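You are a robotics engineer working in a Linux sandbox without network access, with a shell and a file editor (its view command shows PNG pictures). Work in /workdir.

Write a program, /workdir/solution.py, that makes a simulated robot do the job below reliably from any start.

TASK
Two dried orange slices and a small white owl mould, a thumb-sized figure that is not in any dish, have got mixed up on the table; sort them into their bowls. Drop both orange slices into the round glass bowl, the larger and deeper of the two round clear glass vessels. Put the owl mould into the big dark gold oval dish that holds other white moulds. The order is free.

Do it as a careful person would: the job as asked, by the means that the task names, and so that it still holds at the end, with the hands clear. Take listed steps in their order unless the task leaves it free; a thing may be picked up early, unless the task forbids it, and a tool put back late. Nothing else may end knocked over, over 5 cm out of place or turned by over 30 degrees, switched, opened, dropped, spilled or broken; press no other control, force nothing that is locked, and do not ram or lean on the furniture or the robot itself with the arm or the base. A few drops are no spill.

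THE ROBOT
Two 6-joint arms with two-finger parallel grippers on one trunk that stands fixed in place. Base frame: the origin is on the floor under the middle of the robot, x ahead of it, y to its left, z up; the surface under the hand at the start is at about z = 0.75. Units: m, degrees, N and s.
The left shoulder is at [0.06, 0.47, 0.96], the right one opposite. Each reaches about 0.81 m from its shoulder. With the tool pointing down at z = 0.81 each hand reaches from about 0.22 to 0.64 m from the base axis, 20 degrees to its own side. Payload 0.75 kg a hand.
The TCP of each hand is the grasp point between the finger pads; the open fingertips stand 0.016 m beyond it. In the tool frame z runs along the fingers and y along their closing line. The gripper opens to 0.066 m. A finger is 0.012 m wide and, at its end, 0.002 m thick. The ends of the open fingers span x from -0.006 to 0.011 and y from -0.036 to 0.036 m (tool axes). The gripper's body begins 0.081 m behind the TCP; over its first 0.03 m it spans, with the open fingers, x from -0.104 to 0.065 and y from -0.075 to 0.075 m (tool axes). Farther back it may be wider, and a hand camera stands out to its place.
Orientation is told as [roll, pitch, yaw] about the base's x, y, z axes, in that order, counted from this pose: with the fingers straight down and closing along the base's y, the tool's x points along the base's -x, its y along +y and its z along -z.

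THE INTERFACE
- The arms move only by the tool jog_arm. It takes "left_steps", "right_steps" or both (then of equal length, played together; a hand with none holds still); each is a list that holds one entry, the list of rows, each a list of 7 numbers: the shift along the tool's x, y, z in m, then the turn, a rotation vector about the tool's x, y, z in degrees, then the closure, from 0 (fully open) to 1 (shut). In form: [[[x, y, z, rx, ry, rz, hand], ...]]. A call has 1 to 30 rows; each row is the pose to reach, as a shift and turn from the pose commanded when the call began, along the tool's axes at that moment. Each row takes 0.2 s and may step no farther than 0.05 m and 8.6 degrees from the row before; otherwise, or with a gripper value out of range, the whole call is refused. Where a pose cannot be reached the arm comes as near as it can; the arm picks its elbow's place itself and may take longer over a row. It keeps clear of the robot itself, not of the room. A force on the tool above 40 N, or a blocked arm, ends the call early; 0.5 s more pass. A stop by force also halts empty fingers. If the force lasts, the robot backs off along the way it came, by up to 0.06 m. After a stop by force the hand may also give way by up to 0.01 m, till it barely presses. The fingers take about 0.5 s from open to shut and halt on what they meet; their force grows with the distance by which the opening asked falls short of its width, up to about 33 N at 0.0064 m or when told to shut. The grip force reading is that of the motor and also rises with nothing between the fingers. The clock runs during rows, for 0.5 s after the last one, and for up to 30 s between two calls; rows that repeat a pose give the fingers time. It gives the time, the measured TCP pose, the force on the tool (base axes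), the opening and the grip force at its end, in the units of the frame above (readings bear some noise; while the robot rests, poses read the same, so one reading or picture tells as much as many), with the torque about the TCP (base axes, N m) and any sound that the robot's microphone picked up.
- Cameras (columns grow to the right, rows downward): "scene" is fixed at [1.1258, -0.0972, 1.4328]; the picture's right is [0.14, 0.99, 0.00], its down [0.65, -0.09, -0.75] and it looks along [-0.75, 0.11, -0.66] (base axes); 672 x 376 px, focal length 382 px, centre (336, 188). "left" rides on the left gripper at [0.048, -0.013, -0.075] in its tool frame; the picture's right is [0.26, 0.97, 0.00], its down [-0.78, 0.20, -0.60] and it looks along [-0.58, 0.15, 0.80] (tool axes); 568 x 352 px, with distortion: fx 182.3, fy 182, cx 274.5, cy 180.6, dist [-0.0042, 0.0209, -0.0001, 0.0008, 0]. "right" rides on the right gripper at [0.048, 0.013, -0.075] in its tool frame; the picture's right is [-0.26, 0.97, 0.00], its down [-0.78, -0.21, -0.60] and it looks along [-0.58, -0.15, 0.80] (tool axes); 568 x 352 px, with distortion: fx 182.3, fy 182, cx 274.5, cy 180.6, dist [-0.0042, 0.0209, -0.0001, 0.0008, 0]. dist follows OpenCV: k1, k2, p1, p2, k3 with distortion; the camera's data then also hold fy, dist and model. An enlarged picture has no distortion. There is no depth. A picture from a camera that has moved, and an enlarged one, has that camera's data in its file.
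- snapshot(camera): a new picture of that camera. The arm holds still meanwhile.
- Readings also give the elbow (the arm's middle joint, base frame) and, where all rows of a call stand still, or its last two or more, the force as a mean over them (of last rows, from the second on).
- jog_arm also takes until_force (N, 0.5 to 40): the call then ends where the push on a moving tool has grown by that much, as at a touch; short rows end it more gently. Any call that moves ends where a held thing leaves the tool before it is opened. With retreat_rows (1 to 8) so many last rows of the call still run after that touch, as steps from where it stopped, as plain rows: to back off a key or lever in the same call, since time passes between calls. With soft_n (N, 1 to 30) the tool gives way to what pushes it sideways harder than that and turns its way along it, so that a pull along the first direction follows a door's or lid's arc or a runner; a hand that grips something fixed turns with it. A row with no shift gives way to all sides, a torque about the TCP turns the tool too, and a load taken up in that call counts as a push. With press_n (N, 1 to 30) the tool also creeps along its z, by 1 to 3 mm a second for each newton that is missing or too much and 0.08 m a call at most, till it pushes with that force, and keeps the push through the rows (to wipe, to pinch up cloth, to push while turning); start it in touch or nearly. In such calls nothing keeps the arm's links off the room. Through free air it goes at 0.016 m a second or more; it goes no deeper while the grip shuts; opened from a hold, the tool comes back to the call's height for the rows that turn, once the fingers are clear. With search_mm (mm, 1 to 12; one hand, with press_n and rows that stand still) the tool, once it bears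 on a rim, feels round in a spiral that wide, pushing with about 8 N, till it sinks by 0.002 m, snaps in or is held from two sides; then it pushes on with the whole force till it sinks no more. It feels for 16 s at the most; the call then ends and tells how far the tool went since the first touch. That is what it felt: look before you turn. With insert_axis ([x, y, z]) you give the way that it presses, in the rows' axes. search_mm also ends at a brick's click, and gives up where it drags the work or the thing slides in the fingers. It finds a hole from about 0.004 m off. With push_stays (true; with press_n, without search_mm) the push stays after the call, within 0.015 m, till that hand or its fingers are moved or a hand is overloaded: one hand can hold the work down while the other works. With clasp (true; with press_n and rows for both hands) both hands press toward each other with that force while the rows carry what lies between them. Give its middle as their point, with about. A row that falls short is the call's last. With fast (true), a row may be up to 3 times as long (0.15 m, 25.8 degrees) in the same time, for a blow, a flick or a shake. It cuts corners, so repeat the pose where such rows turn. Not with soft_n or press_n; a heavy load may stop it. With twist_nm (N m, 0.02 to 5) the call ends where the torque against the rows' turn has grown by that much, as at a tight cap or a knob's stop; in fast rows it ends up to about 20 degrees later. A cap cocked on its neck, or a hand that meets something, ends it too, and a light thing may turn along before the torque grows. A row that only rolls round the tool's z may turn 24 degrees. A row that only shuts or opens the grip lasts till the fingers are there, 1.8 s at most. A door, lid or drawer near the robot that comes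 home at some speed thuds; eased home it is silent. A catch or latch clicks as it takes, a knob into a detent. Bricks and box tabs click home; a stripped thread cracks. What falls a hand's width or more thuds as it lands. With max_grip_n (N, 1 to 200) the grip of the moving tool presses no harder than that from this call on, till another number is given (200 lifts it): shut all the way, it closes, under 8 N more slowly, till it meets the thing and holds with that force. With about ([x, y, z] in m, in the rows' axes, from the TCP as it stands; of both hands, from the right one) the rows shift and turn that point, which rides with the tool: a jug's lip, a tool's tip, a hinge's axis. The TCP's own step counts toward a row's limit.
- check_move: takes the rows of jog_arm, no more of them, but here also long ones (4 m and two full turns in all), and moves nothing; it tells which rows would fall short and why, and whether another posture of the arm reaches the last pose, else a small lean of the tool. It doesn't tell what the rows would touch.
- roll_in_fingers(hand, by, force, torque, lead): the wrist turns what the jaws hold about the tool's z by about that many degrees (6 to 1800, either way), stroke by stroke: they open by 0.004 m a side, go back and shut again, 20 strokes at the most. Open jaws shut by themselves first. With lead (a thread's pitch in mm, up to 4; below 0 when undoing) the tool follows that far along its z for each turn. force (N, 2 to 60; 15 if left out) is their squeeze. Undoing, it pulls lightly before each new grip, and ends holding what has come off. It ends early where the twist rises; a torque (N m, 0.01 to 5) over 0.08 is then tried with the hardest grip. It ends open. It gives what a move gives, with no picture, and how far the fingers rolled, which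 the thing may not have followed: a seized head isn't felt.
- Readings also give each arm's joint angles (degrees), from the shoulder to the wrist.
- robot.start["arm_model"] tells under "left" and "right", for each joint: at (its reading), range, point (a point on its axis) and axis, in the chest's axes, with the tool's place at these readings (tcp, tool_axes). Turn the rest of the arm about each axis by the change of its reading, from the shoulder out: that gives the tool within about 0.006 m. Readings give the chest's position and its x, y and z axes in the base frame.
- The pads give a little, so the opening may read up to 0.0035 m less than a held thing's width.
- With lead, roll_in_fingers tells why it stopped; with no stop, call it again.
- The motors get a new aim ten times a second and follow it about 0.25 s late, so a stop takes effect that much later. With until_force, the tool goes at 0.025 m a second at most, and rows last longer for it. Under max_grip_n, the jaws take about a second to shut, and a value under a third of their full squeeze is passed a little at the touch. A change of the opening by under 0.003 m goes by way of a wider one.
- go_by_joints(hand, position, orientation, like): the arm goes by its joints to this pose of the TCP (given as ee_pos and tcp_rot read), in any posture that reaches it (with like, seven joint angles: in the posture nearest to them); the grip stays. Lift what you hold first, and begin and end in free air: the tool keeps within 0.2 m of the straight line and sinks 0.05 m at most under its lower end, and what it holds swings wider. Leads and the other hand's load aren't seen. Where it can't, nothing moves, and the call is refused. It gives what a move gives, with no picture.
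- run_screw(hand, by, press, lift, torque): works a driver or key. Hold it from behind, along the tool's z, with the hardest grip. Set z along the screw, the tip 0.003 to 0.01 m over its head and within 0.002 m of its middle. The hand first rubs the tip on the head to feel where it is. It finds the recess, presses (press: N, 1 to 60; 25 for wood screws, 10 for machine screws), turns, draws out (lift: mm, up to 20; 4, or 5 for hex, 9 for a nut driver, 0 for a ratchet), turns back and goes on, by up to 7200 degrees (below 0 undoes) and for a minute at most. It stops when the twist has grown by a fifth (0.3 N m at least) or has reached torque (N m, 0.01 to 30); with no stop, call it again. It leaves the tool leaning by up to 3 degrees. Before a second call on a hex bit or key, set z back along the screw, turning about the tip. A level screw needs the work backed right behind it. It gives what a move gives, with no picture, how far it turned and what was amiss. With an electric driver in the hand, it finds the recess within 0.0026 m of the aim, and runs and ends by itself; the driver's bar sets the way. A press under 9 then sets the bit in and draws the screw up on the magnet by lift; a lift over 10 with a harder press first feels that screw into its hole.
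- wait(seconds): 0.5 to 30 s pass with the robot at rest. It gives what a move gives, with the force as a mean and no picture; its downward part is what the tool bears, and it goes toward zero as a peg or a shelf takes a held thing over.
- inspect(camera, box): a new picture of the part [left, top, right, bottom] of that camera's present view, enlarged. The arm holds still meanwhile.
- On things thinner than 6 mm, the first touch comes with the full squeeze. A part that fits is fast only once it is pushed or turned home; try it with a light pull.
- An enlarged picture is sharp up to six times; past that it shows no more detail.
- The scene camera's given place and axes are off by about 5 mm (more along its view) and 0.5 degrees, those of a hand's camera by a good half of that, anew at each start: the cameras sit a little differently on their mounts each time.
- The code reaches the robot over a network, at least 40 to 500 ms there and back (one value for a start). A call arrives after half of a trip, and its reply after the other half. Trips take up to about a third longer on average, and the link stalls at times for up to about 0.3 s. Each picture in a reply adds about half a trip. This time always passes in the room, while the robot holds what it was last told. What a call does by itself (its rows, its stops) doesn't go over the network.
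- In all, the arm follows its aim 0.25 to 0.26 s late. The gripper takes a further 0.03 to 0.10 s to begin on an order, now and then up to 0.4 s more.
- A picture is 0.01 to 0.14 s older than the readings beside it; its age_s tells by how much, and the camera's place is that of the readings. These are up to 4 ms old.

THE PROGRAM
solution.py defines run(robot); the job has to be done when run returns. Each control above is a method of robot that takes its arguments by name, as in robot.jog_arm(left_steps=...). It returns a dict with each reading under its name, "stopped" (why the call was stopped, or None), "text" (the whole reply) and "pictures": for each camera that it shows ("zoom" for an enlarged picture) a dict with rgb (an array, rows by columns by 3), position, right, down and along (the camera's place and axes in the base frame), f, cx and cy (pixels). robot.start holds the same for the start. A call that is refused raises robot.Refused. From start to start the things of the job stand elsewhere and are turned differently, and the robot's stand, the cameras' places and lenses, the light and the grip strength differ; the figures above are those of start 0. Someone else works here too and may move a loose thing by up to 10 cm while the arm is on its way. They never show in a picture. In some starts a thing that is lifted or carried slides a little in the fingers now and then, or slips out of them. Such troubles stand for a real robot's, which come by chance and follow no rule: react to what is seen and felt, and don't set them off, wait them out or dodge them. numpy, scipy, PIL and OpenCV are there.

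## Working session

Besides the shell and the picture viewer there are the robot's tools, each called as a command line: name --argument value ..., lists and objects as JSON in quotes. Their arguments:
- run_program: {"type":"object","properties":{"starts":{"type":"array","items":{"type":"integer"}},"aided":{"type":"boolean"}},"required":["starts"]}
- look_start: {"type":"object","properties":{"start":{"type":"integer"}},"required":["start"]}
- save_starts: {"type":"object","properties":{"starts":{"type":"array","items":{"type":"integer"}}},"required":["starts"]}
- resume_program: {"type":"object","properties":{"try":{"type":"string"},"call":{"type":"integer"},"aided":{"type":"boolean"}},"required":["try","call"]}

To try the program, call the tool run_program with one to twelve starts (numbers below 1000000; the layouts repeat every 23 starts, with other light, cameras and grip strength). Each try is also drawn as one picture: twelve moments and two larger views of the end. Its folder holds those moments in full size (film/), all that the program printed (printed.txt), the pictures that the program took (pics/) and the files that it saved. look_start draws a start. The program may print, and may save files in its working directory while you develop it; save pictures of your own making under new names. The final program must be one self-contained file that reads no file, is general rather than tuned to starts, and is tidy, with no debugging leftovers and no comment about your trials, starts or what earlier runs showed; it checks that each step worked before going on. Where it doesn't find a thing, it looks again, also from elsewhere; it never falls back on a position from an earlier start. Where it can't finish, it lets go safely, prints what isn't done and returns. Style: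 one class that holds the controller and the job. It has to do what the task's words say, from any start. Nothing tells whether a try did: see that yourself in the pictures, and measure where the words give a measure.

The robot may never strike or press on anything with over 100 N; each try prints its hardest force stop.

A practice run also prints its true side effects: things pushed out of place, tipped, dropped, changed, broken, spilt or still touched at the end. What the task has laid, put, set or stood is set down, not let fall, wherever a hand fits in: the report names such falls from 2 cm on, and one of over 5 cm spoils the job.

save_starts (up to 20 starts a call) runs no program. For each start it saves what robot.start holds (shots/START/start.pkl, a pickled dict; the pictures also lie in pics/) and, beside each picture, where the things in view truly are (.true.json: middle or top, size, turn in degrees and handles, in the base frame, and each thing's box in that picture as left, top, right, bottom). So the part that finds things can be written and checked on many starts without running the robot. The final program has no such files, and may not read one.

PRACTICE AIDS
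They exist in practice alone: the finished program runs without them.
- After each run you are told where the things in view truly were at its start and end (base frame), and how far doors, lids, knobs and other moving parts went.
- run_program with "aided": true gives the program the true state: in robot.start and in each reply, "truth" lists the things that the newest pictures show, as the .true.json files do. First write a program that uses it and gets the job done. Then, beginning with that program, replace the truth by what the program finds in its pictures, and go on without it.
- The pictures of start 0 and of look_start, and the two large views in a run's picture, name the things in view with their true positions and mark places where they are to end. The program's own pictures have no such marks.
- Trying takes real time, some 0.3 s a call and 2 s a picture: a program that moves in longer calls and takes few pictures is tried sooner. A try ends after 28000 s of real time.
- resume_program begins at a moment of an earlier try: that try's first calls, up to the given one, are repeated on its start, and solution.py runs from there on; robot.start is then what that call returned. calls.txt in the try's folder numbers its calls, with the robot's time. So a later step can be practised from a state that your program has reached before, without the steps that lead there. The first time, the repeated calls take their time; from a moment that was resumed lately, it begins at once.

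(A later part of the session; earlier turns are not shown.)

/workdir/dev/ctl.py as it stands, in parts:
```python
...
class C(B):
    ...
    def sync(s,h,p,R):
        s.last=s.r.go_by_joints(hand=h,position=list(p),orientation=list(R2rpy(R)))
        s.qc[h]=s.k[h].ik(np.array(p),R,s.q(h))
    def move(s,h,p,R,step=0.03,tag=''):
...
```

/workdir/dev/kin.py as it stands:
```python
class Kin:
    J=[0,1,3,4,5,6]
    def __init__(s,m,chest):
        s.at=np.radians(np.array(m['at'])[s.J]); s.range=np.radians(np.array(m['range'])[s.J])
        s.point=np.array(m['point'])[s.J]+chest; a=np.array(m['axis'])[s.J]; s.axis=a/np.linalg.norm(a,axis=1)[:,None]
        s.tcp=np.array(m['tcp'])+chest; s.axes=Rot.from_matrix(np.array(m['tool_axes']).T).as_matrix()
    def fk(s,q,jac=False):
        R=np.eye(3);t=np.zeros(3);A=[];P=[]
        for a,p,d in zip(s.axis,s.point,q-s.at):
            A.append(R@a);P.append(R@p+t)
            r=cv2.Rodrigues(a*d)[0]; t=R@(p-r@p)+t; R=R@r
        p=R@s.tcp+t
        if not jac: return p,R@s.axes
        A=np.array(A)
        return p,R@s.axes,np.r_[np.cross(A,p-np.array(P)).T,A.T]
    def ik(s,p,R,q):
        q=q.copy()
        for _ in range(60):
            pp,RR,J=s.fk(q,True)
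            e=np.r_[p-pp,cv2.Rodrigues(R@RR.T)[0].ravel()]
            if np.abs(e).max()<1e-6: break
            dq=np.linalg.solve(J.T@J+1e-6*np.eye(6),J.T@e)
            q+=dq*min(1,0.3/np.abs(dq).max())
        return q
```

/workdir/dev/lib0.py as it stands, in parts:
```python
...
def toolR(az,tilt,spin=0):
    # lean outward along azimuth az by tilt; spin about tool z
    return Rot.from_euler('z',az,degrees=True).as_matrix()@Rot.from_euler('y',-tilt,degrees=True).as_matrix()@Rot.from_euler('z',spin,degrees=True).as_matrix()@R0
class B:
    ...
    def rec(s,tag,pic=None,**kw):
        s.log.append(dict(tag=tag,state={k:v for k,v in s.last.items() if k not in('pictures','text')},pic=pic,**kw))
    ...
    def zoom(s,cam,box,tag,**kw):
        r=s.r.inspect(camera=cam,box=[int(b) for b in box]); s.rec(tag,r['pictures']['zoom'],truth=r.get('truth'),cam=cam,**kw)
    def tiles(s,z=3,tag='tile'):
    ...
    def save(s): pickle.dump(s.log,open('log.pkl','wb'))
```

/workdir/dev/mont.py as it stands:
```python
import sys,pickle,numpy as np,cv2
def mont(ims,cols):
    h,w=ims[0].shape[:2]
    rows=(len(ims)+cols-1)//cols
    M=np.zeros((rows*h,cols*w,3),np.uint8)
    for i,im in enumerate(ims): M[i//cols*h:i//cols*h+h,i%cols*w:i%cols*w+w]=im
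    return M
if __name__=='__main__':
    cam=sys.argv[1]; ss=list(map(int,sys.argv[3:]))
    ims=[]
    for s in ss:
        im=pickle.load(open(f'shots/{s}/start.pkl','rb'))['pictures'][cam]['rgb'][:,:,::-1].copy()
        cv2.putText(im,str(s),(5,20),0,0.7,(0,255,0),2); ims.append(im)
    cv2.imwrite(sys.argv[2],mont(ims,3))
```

run_program --starts '[0,1,8]' --aided true

```text
start 0: the program ran to its end; ended at 24 s after 24 calls; force stops 0; side effects: none; picture: runs/006_start0/film.png
truly, at the start (base frame, m): owl mould middle [0.305, 0.016, 0.779], turned -7.0 degrees; oval dish middle [0.667, 0.134, 0.77], turned -100.0 degrees; dried orange slice middle [0.385, 0.033, 0.753], turned -4.0 degrees; round glass bowl middle [0.523, -0.226, 0.787], turned 76.0 degrees; dried orange slice middle [0.334, -0.043, 0.753], turned 176.0 degrees; tealight glass middle [0.503, -0.34, 0.764], turned -90.0 degrees; taper candle middle [0.663, -0.103, 0.962], turned -90.0 degrees; pipette middle [0.444, -0.088, 0.758], turned 33.0 degrees; paper cup middle [0.492, 0.089, 0.796], turned 108.0 degrees; fragrance bottle cap middle [0.517, 0.154, 0.806], turned -98.0 degrees; wooden wick holder middle [0.448, -0.065, 0.752], turned 38.0 degrees; place mat middle [0.427, -0.051, 0.751], turned -90.0 degrees; square glass middle [0.46, 0.0, 0.78], turned -93.0 degrees; fragrance bottle middle [0.517, 0.154, 0.78], turned -98.0 degrees; candlestick middle [0.663, -0.103, 0.818], turned -60.0 degrees; paper towel middle [0.371, 0.344, 0.751], its own corners [[0.262, 0.233, 0.754], [0.478, 0.231, 0.753], [0.48, 0.456, 0.757], [0.264, 0.458, 0.754]], 100% lying open
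truly, at the end (base frame, m): owl mould middle [0.305, 0.016, 0.779], turned -7.0 degrees; oval dish middle [0.667, 0.134, 0.77], turned -100.0 degrees; dried orange slice middle [0.385, 0.033, 0.753], turned -4.0 degrees; round glass bowl middle [0.523, -0.226, 0.787], turned 76.0 degrees; dried orange slice middle [0.334, -0.043, 0.753], turned 176.0 degrees; paper towel middle [0.371, 0.344, 0.751], its own corners [[0.262, 0.233, 0.754], [0.478, 0.231, 0.753], [0.48, 0.456, 0.757], [0.264, 0.458, 0.754]], 100% lying open; paper towel middle [0.381, 0.355, 0.75], its own corners [[0.321, 0.212, 0.75], [0.527, 0.302, 0.75], [0.441, 0.499, 0.752], [0.235, 0.409, 0.748]], 100% lying open; pipette middle [0.444, -0.088, 0.758], turned 33.0 degrees
left  6.9 None err [-0.7  0.2  0.4] [ 0.17 -0.21  0.17 -0.13 -0.19  0.02] off [-0.32  0.11 -1.17  0.11 -0.11  0.23] [-1  1 -1  0 -1  1]
left  8.7 None err [-0.9  1.5 -0.6] [-0.12 -0.55  0.88  0.18 -0.57 -0.18] off [-0.03  0.45 -1.88 -0.08  0.92  0.03] [-1  1 -1  0  1 -1]
left  11.2 None err [-0.9  0.8  0.7] [ 0.13 -0.35  0.48 -0.13 -0.26 -0.03] off [ 0.09  0.25 -1.48  0.02  0.61  0.28] [ 1  1 -1  0  1  1]
left  14.2 None err [0.4 0.3 3.5] [-0.18 -0.44 -0.37  0.09  0.07 -0.04] off [ 0.4  -1.76  0.47  0.01  0.28 -0.11] [ 1 -1  1  0  1 -1]
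right  16.7 None err [0.4 0.  1.7] [-0.06 -0.23 -0.12 -0.03  0.01 -0.31] off [-0.09  0.13 -0.88 -0.12 -0.31  0.56] [-1  1 -1 -1 -1  1]
right  18.5 None err [ 1.1 -1.  -1.2] [-0.14  0.14  0.09 -0.22 -0.08  0.  ] off [-0.01 -0.24 -1.09  0.08  0.43 -0.15] [-1  1 -1  0  1 -1]
right  20.9 None err [-1.7 -1.8 -1.7] [ 0.02 -0.7   1.46  0.07 -0.6  -0.04] off [ 0.2   0.6  -2.46  0.06  0.95  0.29] [ 1  1 -1  0  1  1]
right  23.9 None err [-1.2 -2.4  4.1] [ 0.1  -1.26  0.14 -0.11  0.07  0.25] off [ 0.12 -0.94 -0.04 -0.01  0.28 -0.4 ] [ 1 -1  1  0  1 -1]

start 1: the program ran to its end; ended at 22 s after 27 calls; force stops 0; side effects: none; picture: runs/006_start1/film.png
truly, at the start (base frame, m): owl mould middle [0.32, 0.044, 0.779], turned -65.0 degrees; oval dish middle [0.589, 0.283, 0.77], turned -55.0 degrees; dried orange slice middle [0.461, -0.041, 0.753], turned -137.0 degrees; round glass bowl middle [0.611, -0.209, 0.787], turned 141.0 degrees; dried orange slice middle [0.385, -0.028, 0.753], turned 78.0 degrees; fragrance bottle cap middle [0.469, 0.191, 0.806], turned -53.0 degrees; paper cup middle [0.497, 0.128, 0.796], turned 153.0 degrees; fragrance bottle middle [0.469, 0.191, 0.78], turned -53.0 degrees; paper towel middle [0.231, 0.223, 0.751], its own corners [[0.233, 0.068, 0.754], [0.387, 0.219, 0.753], [0.229, 0.378, 0.757], [0.075, 0.228, 0.754]], 100% lying open; paper towel middle [0.23, 0.238, 0.75], its own corners [[0.289, 0.094, 0.75], [0.371, 0.303, 0.75], [0.171, 0.382, 0.752], [0.089, 0.173, 0.748]], 100% lying open; square glass middle [0.537, 0.042, 0.78], turned -48.0 degrees; place mat middle [0.55, -0.017, 0.751], turned -45.0 degrees; pipette middle [0.588, -0.031, 0.758], turned 78.0 degrees; long candle wick middle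 [0.6, 0.082, 0.757], turned -40.0 degrees; wooden wick holder middle [0.575, -0.012, 0.752], turned 83.0 degrees; leaf mould middle [0.631, 0.228, 0.755], turned -5.0 degrees
truly, at the end (base frame, m): owl mould middle [0.32, 0.044, 0.779], turned -65.0 degrees; oval dish middle [0.589, 0.283, 0.77], turned -55.0 degrees; dried orange slice middle [0.461, -0.041, 0.753], turned -137.0 degrees; round glass bowl middle [0.611, -0.209, 0.787], turned 141.0 degrees; dried orange slice middle [0.385, -0.028, 0.753], turned 78.0 degrees; paper towel middle [0.23, 0.238, 0.75], its own corners [[0.289, 0.094, 0.75], [0.371, 0.303, 0.75], [0.171, 0.382, 0.752], [0.089, 0.173, 0.748]], 100% lying open; paper towel middle [0.231, 0.223, 0.751], its own corners [[0.233, 0.068, 0.754], [0.387, 0.219, 0.753], [0.229, 0.378, 0.757], [0.075, 0.228, 0.754]], 100% lying open; place mat middle [0.001, 0.494, 0.751], turned -45.0 degrees; fragrance bottle cap middle [0.469, 0.191, 0.806], turned -53.0 degrees; fragrance bottle middle [0.469, 0.191, 0.78], turned -53.0 degrees; chocolate bar mould middle [0.346, 0.499, 0.753], turned -25.0 degrees
left  6.5 None err [ 1.4 -0.7  1.4] [-0.04  0.1  -0.43 -0.23  0.19  0.  ] off [-0.11 -0.2  -0.57  0.22 -0.49  0.25] [-1  1 -1  0 -1  1]
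left  8.1 None err [-1.  -0.2 -1. ] [ 0.07 -0.03  0.17  0.08 -0.08 -0.09] off [-0.22 -0.07 -1.17  0.04  0.43 -0.06] [-1  1 -1  0  1 -1]
left  10.2 None err [-2.8  0.9 -1.6] [ 0.22 -0.44  0.99 -0.14 -0.28  0.06] off [-0.    0.34 -1.99 -0.01  0.63  0.19] [ 1  1 -1 -1  1  1]
left  13.0 None err [-0.1  0.7  2.9] [-0.1  -0.73  0.04  0.19 -0.25 -0.06] off [ 0.32 -1.47  0.06 -0.09  0.6  -0.09] [ 1 -1  1  0  1 -1]
right  15.4 None err [0.5 1.3 1.2] [ 0.04  0.06 -0.39 -0.03  0.09  0.18] off [-0.19 -0.16 -0.61  0.18 -0.39  0.07] [-1  1 -1  1 -1  1]
right  17.1 None err [-2.5 -0.1  0. ] [ 0.14 -0.46  0.72  0.09 -0.3   0.09] off [-0.29  0.36 -1.72  0.08  0.65 -0.24] [-1  1 -1  0  1 -1]
right  19.1 None err [-0.4 -0.3 -1.1] [ 0.01 -0.2   0.6   0.07 -0.42 -0.05] off [ 0.21  0.1  -1.6  -0.21  0.77  0.3 ] [ 1  1 -1  0  1  1]
right  21.9 None err [ 0.5 -1.9  5.3] [-0.23 -0.88 -0.22 -0.01  0.26 -0.09] off [ 0.45 -1.32  0.32 -0.11  0.09 -0.06] [ 1 -1  1  0  1 -1]

start 8: the program ran to its end; ended at 29 s after 22 calls; force stops 0; side effects: none; picture: runs/006_start8/film.png
truly, at the start (base frame, m): owl mould middle [0.517, 0.24, 0.778], turned -58.0 degrees; oval dish middle [0.717, 0.184, 0.77], turned -100.0 degrees; dried orange slice middle [0.457, 0.184, 0.753], turned 27.0 degrees; round glass bowl middle [0.408, -0.156, 0.787], turned 78.0 degrees; dried orange slice middle [0.359, -0.049, 0.753], turned 170.0 degrees; pipette middle [0.494, -0.038, 0.758], turned 33.0 degrees; place mat middle [0.477, -0.001, 0.751], turned -90.0 degrees; wooden wick holder middle [0.498, -0.015, 0.752], turned 38.0 degrees; square glass middle [0.51, 0.05, 0.78], turned -93.0 degrees; tealight glass middle [0.553, -0.29, 0.764], turned -90.0 degrees; paper cup middle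 [0.542, 0.139, 0.796], turned 108.0 degrees; taper candle middle [0.713, -0.053, 0.962], turned -90.0 degrees; long candle wick middle [0.582, 0.034, 0.757], turned -85.0 degrees; fragrance bottle cap middle [0.567, 0.204, 0.806], turned -98.0 degrees; fragrance bottle middle [0.567, 0.204, 0.78], turned -98.0 degrees; paper towel middle [0.421, 0.394, 0.751], its own corners [[0.312, 0.283, 0.754], [0.528, 0.281, 0.753], [0.53, 0.505, 0.757], [0.314, 0.508, 0.754]], 100% lying open
truly, at the end (base frame, m): owl mould middle [0.517, 0.24, 0.778], turned -58.0 degrees; oval dish middle [0.717, 0.184, 0.77], turned -100.0 degrees; dried orange slice middle [0.457, 0.184, 0.753], turned 27.0 degrees; round glass bowl middle [0.408, -0.156, 0.787], turned 78.0 degrees; dried orange slice middle [0.359, -0.049, 0.753], turned 170.0 degrees
left  8.2 None err [-1.1  0.1  0.2] [ 0.35 -0.4   0.39 -0.33 -0.32  0.29] off [-0.5   0.3  -1.39  0.18  0.02 -0.04] [-1  1 -1 -1 -1  1]
left  10.6 None err [-1.4 -2.1  3.7] [ 0.36 -0.23 -0.41 -0.02  0.3   0.2 ] off [-0.51  0.13 -0.59  0.17  0.05 -0.35] [-1  1 -1  1  1 -1]
left  13.5 None err [-1.   1.7 -1.8] [-0.08 -0.77  1.55  0.07 -0.92  0.15] off [ 0.3   0.67 -2.55  0.07  1.27  0.1 ] [ 1  1 -1  0  1  1]
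left  17.4 None err [-1.8  1.1  2.3] [ 0.6  -0.83  0.25 -0.21 -0.27  0.54] off [-0.38 -1.37 -0.15  0.08  0.62 -0.69] [ 1 -1  1  0  1 -1]
right  20.1 None err [0.5 1.  1.5] [-0.05 -0.01 -0.3   0.07  0.08 -0.3 ] off [-0.1  -0.09 -0.7   0.06 -0.38  0.55] [-1  1 -1  0 -1  1]
right  22.5 None err [-2.3  0.5 -1.8] [ 0.26 -0.24  0.71 -0.02 -0.41  0.51] off [-0.41  0.14 -1.71 -0.13  0.76 -0.66] [-1  1 -1 -1  1 -1]
right  25.3 None err [-1.1  2.5  0. ] [ 0.32  0.74 -1.26 -0.24  0.79  0.36] off [-0.1  -0.84  0.26  0.07 -0.44 -0.11] [ 1  1 -1  0  1  1]
right  29.2 None err [0.8 0.5 4.3] [-0.2  -0.46 -0.53  0.09  0.04 -0.16] off [ 0.42 -1.74  0.63  0.06  0.31  0.01] [ 1 -1  1  1  1 -1]
```

```bash
cd /workdir; python3 - <<'E'
import sys; sys.path.insert(0,'dev')
from geo import *
from mont import mont
L=pickle.load(open('runs/006_start8/log.pkl','rb'))
ims=[cv2.resize(e['pic']['rgb'],(568,352)) for e in L if e['tag'] in('view','tile')]
cv2.imwrite('dev/a.png',mont(ims,3)[:,:,::-1])
E
```

```text
(no output)
```

View /workdir/dev/a.png

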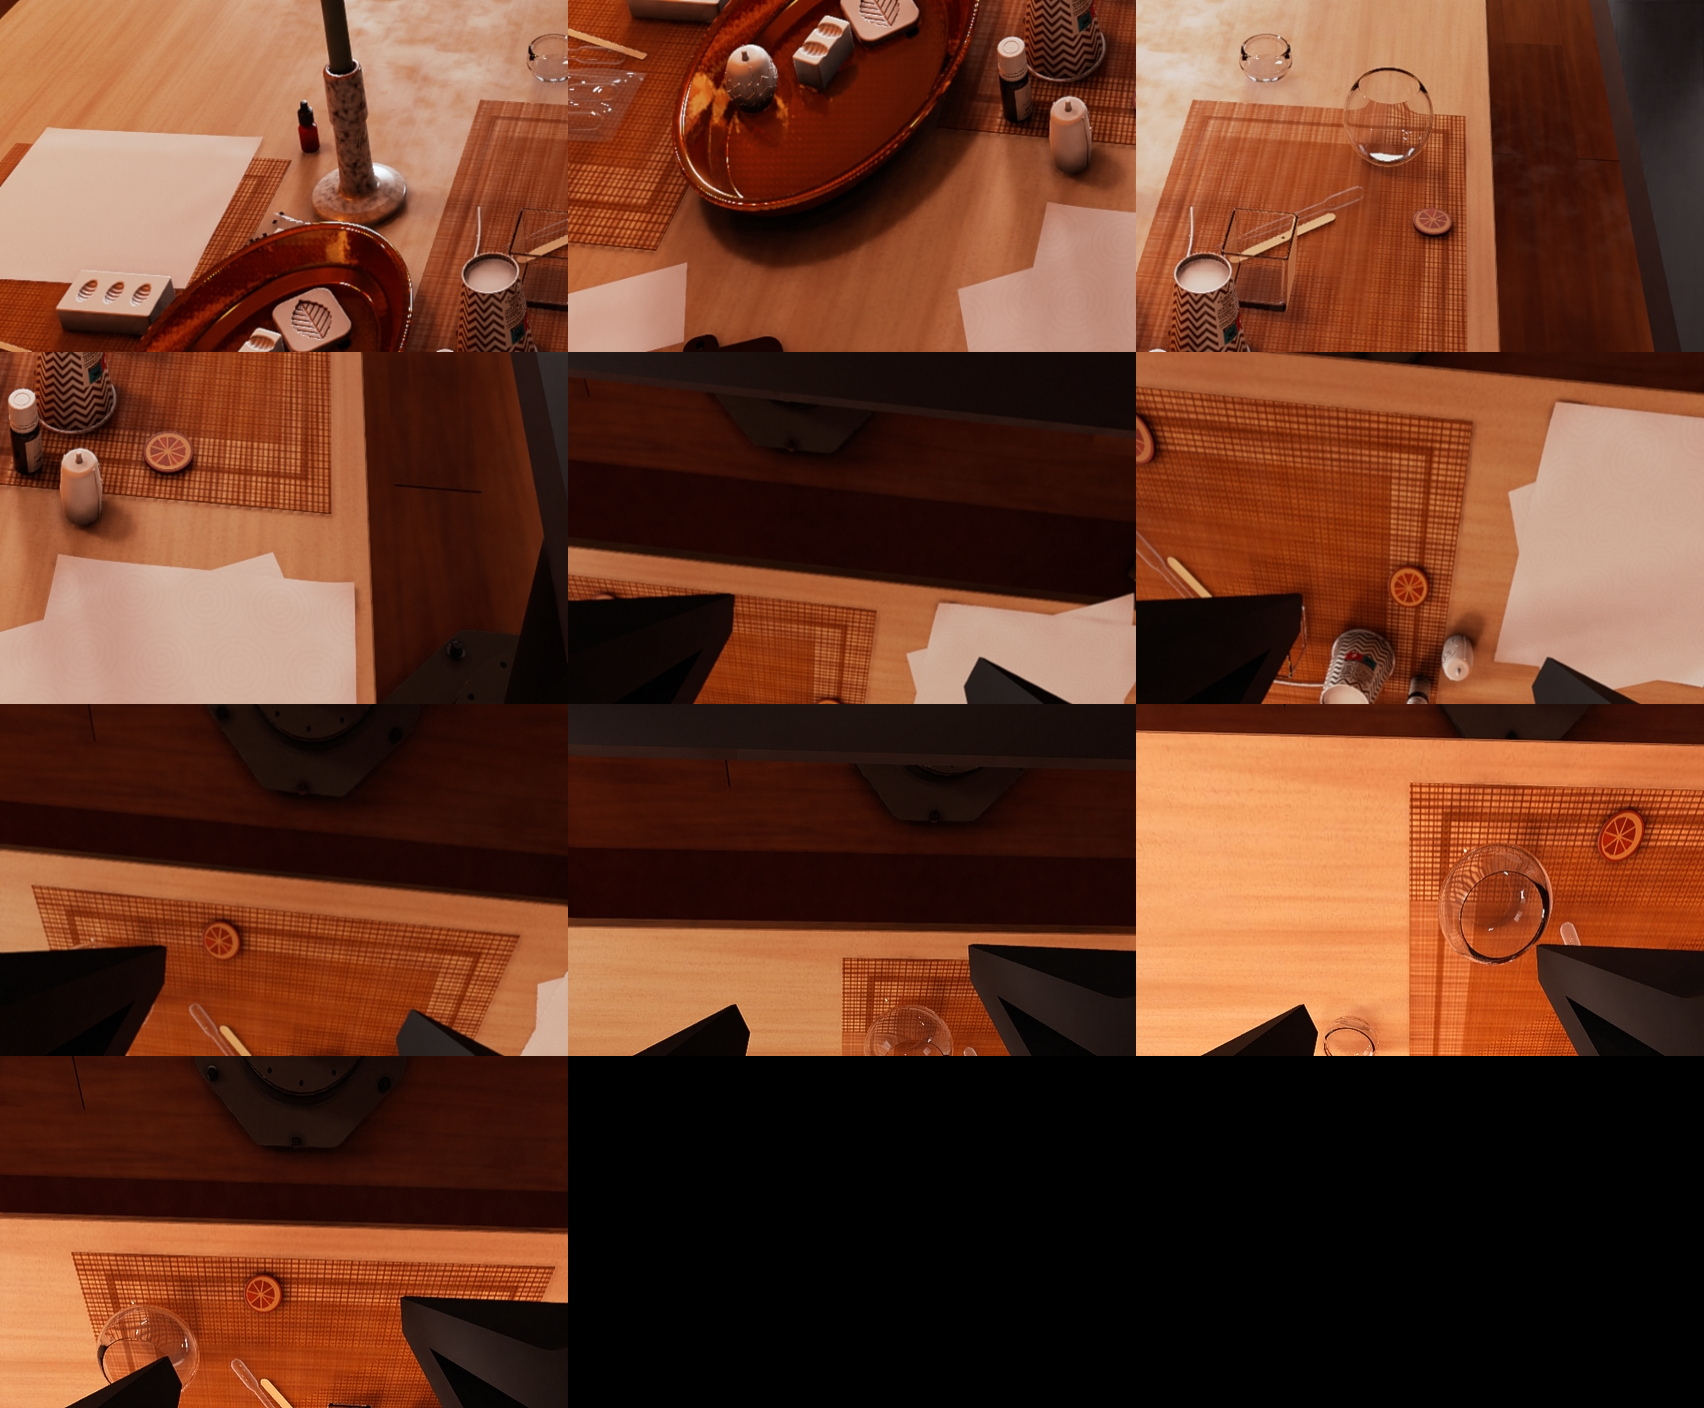

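```bash
cd /workdir; cat > dev/truth.py <<'E'
import json,numpy as np,os
def truth(s):
    T={}
    for k in (s%23,s%23+23):
        if not os.path.exists(f'/workdir/shots/{k}'): continue
        for c in ['scene','left','right']:
            for t in json.load(open(f'/workdir/shots/{k}/pics/000_{c}.true.json'))['things']:
                T.setdefault((t['name'],tuple(np.round(t['centre'],2))),t)
    return list(T.values())
def named(s,n): return [t for t in truth(s) if t['name']==n]
E
python3 - <<'E'
import sys; sys.path.insert(0,'dev')
from truth import *
def gap(p,t):
    d=np.array(p[:2])-t['centre'][:2]; a=np.radians(t['yaw']); l=np.array([d[0]*np.cos(a)+d[1]*np.sin(a),-d[0]*np.sin(a)+d[1]*np.cos(a)])
    h=np.array(t['size'][:2])/2
    if t['name'] in('square glass','pipette','wooden wick holder','long candle wick'): return np.linalg.norm(np.maximum(np.abs(l)-h,0))
    r=np.linalg.norm(l/h); return np.linalg.norm(l)*(1-1/r)
for s in range(23):
    T=[t for t in truth(s) if 'size' in t and t['name'] not in('place mat','fragrance bottle cap')]
    o=[]
    for t in T:
        if t['name'] in('dried orange slice','owl mould','round glass bowl'):
            g=sorted((gap(t['centre'],u),u['name'][:6]) for u in T if u is not t)[:2]
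            p=np.array(t['centre'][:2])
            o.append(f"{t['name'][:3]} L{np.linalg.norm(p-[.06,.47]):.2f} R{np.linalg.norm(p-[.06,-.47]):.2f} "+','.join(f'{n}{1000*d:.0f}' for d,n in g))
    print(s,' | '.join(sorted(o)))
E
```

```text
0 dri L0.54 R0.60 square47,owl mo67 | dri L0.58 R0.51 owl mo51,dried 71 | owl L0.52 R0.54 dried 47,dried 61 | rou L0.84 R0.52 tealig85,long c128
1 dri L0.59 R0.55 dried 57,owl mo82 | dri L0.65 R0.59 dried 58,square83 | owl L0.50 R0.58 dried 78,dried 144 | rou L0.87 R0.61 pipett105,wooden144
2 dri L0.57 R0.44 dried 52,owl mo111 | dri L0.64 R0.38 dried 51,pipett82 | owl L0.46 R0.55 dried 106,square155 | rou L0.84 R0.44 tealig86,long c128
3 dri L0.52 R0.56 dried 53,owl mo80 | dri L0.58 R0.49 dried 54,pipett68 | owl L0.47 R0.66 square71,dried 76 | rou L0.70 R0.41 pipett93,dried 109
4 dri L0.50 R0.55 square39,paper 86 | dri L0.63 R0.38 pipett45,round 60 | owl L0.36 R0.64 dried 123,paper 148 | rou L0.73 R0.32 dried 87,pipett92
5 dri L0.47 R0.62 square57,owl mo86 | dri L0.59 R0.46 pipett43,round 48 | owl L0.36 R0.67 dried 81,square147 | rou L0.68 R0.39 dried 75,pipett86
6 dri L0.48 R0.60 square108,dried 127 | dri L0.60 R0.47 pipett67,round 95 | owl L0.43 R0.76 paper 79,fragra104 | rou L0.73 R0.45 pipett95,tealig119
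7 dri L0.36 R0.72 owl mo86,paper 166 | dri L0.57 R0.48 round 75,pipett81 | owl L0.45 R0.72 paper 66,dried 80 | rou L0.69 R0.42 pipett84,dried 102
8 dri L0.49 R0.77 paper 63,owl mo67 | dri L0.60 R0.52 pipett71,round 72 | owl L0.51 R0.84 fragra50,dried 62 | rou L0.72 R0.47 pipett74,dried 99
9 dri L0.53 R0.64 square49,owl mo49 | dri L0.74 R0.38 pipett84,wooden123 | owl L0.48 R0.70 dried 44,paper 64 | rou L0.84 R0.52 tealig77,long c136
10 dri L0.52 R0.57 owl mo90,square100 | dri L0.68 R0.42 pipett44,wooden81 | owl L0.44 R0.66 dried 85,paper 128 | rou L0.87 R0.36 tealig86,dried 171
11 dri L0.49 R0.53 dried 98,square117 | dri L0.60 R0.43 pipett64,round 77 | owl L0.46 R0.72 fragra47,paper 48 | rou L0.72 R0.37 pipett68,dried 104
12 dri L0.52 R0.54 owl mo51,dried 57 | dri L0.59 R0.48 dried 58,pipett91 | owl L0.54 R0.59 dried 47,square60 | rou L0.86 R0.38 tealig70,pipett183
13 dri L0.52 R0.52 dried 98,square101 | dri L0.62 R0.40 pipett68,wooden94 | owl L0.41 R0.67 paper 108,dried 131 | rou L0.78 R0.42 pipett115,wooden132
14 dri L0.56 R0.46 dried 76,pipett94 | dri L0.66 R0.39 pipett51,dried 75 | owl L0.47 R0.60 square82,paper 96 | rou L0.77 R0.45 tealig105,pipett110
15 dri L0.55 R0.52 owl mo58,wooden115 | dri L0.73 R0.39 pipett76,wooden116 | owl L0.48 R0.57 dried 53,square138 | rou L0.84 R0.51 tealig76,long c137
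16 dri L0.50 R0.61 owl mo53,square86 | dri L0.57 R0.51 dried 85,wooden93 | owl L0.44 R0.67 dried 48,paper 118 | rou L0.80 R0.46 tealig95,pipett113
17 dri L0.56 R0.50 owl mo77,dried 85 | dri L0.66 R0.43 pipett43,wooden75 | owl L0.47 R0.58 dried 72,square142 | rou L0.80 R0.46 tealig98,pipett111
18 dri L0.47 R0.64 owl mo38,dried 95 | dri L0.53 R0.53 dried 94,square132 | owl L0.44 R0.69 dried 33,paper 113 | rou L0.83 R0.52 long c123,pipett144
19 dri L0.55 R0.49 dried 50,wooden94 | dri L0.60 R0.42 dried 49,pipett83 | owl L0.43 R0.64 paper 96,square110 | rou L0.73 R0.36 pipett79,dried 113
20 dri L0.46 R0.64 paper 68,square84 | dri L0.67 R0.35 pipett93,round 122 | owl L0.36 R0.64 dried 115,paper 203 | rou L0.78 R0.43 tealig95,pipett115
21 dri L0.51 R0.56 dried 99,square116 | dri L0.62 R0.47 pipett56,wooden64 | owl L0.46 R0.70 paper 80,fragra111 | rou L0.82 R0.50 long c130,pipett138
22 dri L0.53 R0.55 owl mo59,dried 75 | dri L0.60 R0.46 dried 74,pipett81 | owl L0.47 R0.62 dried 54,square116 | rou L0.75 R0.39 pipett84,wooden121
```

```bash
cd /workdir; cat dev/lib0.py dev/kin.py dev/ctl.py > solution.py; cat >> solution.py <<'E'
def run(robot):
    import builtins
    b=C(robot)
    global print
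    print=lambda *a:None
    SG={'left':1,'right':-1}
    T=robot.start['truth']; T=T['things'] if isinstance(T,dict) else T
    cx=np.mean([t['centre'][0] for t in T if t['name'] in('owl mould','dried orange slice')])
    tuck={h:([0.14,0.25*g,1.06],toolR(-60*g,0)) for h,g in SG.items()}
    for h in SG: b.sync(h,*tuck[h])
    b.tiles()
    for h,g in SG.items():
        k=b.k[h]
        for dx,y,az in((0.0,0.17,-15),(0.18,0.16,-25),(0.03,-0.04,-35)):
            aim=np.array([cx+dx,y*g,0.75])
            for tilt in range(0,45,5):
                R=toolR(az*g,tilt); d=R@[-0.19,0,0.98]; o=R@[0.048,-0.013*g,-0.075]
                p=aim-d*((1.05+o[2]-0.75)/-d[2])-o
                if np.linalg.norm(p-0.2*R[:,2]-[0.06,0.47*g,0.96])<0.565 and tilt>=5: break
            b.move(h,p,R)
            b.last=robot.wait(seconds=0.5)
            b.zoom(h,[132,0,416,176],'view',tilt=tilt)
        b.move(h,*tuck[h])
    b.rec('fr',fr=b.fr)
    b.save()
E
```

```text
(no output)
```

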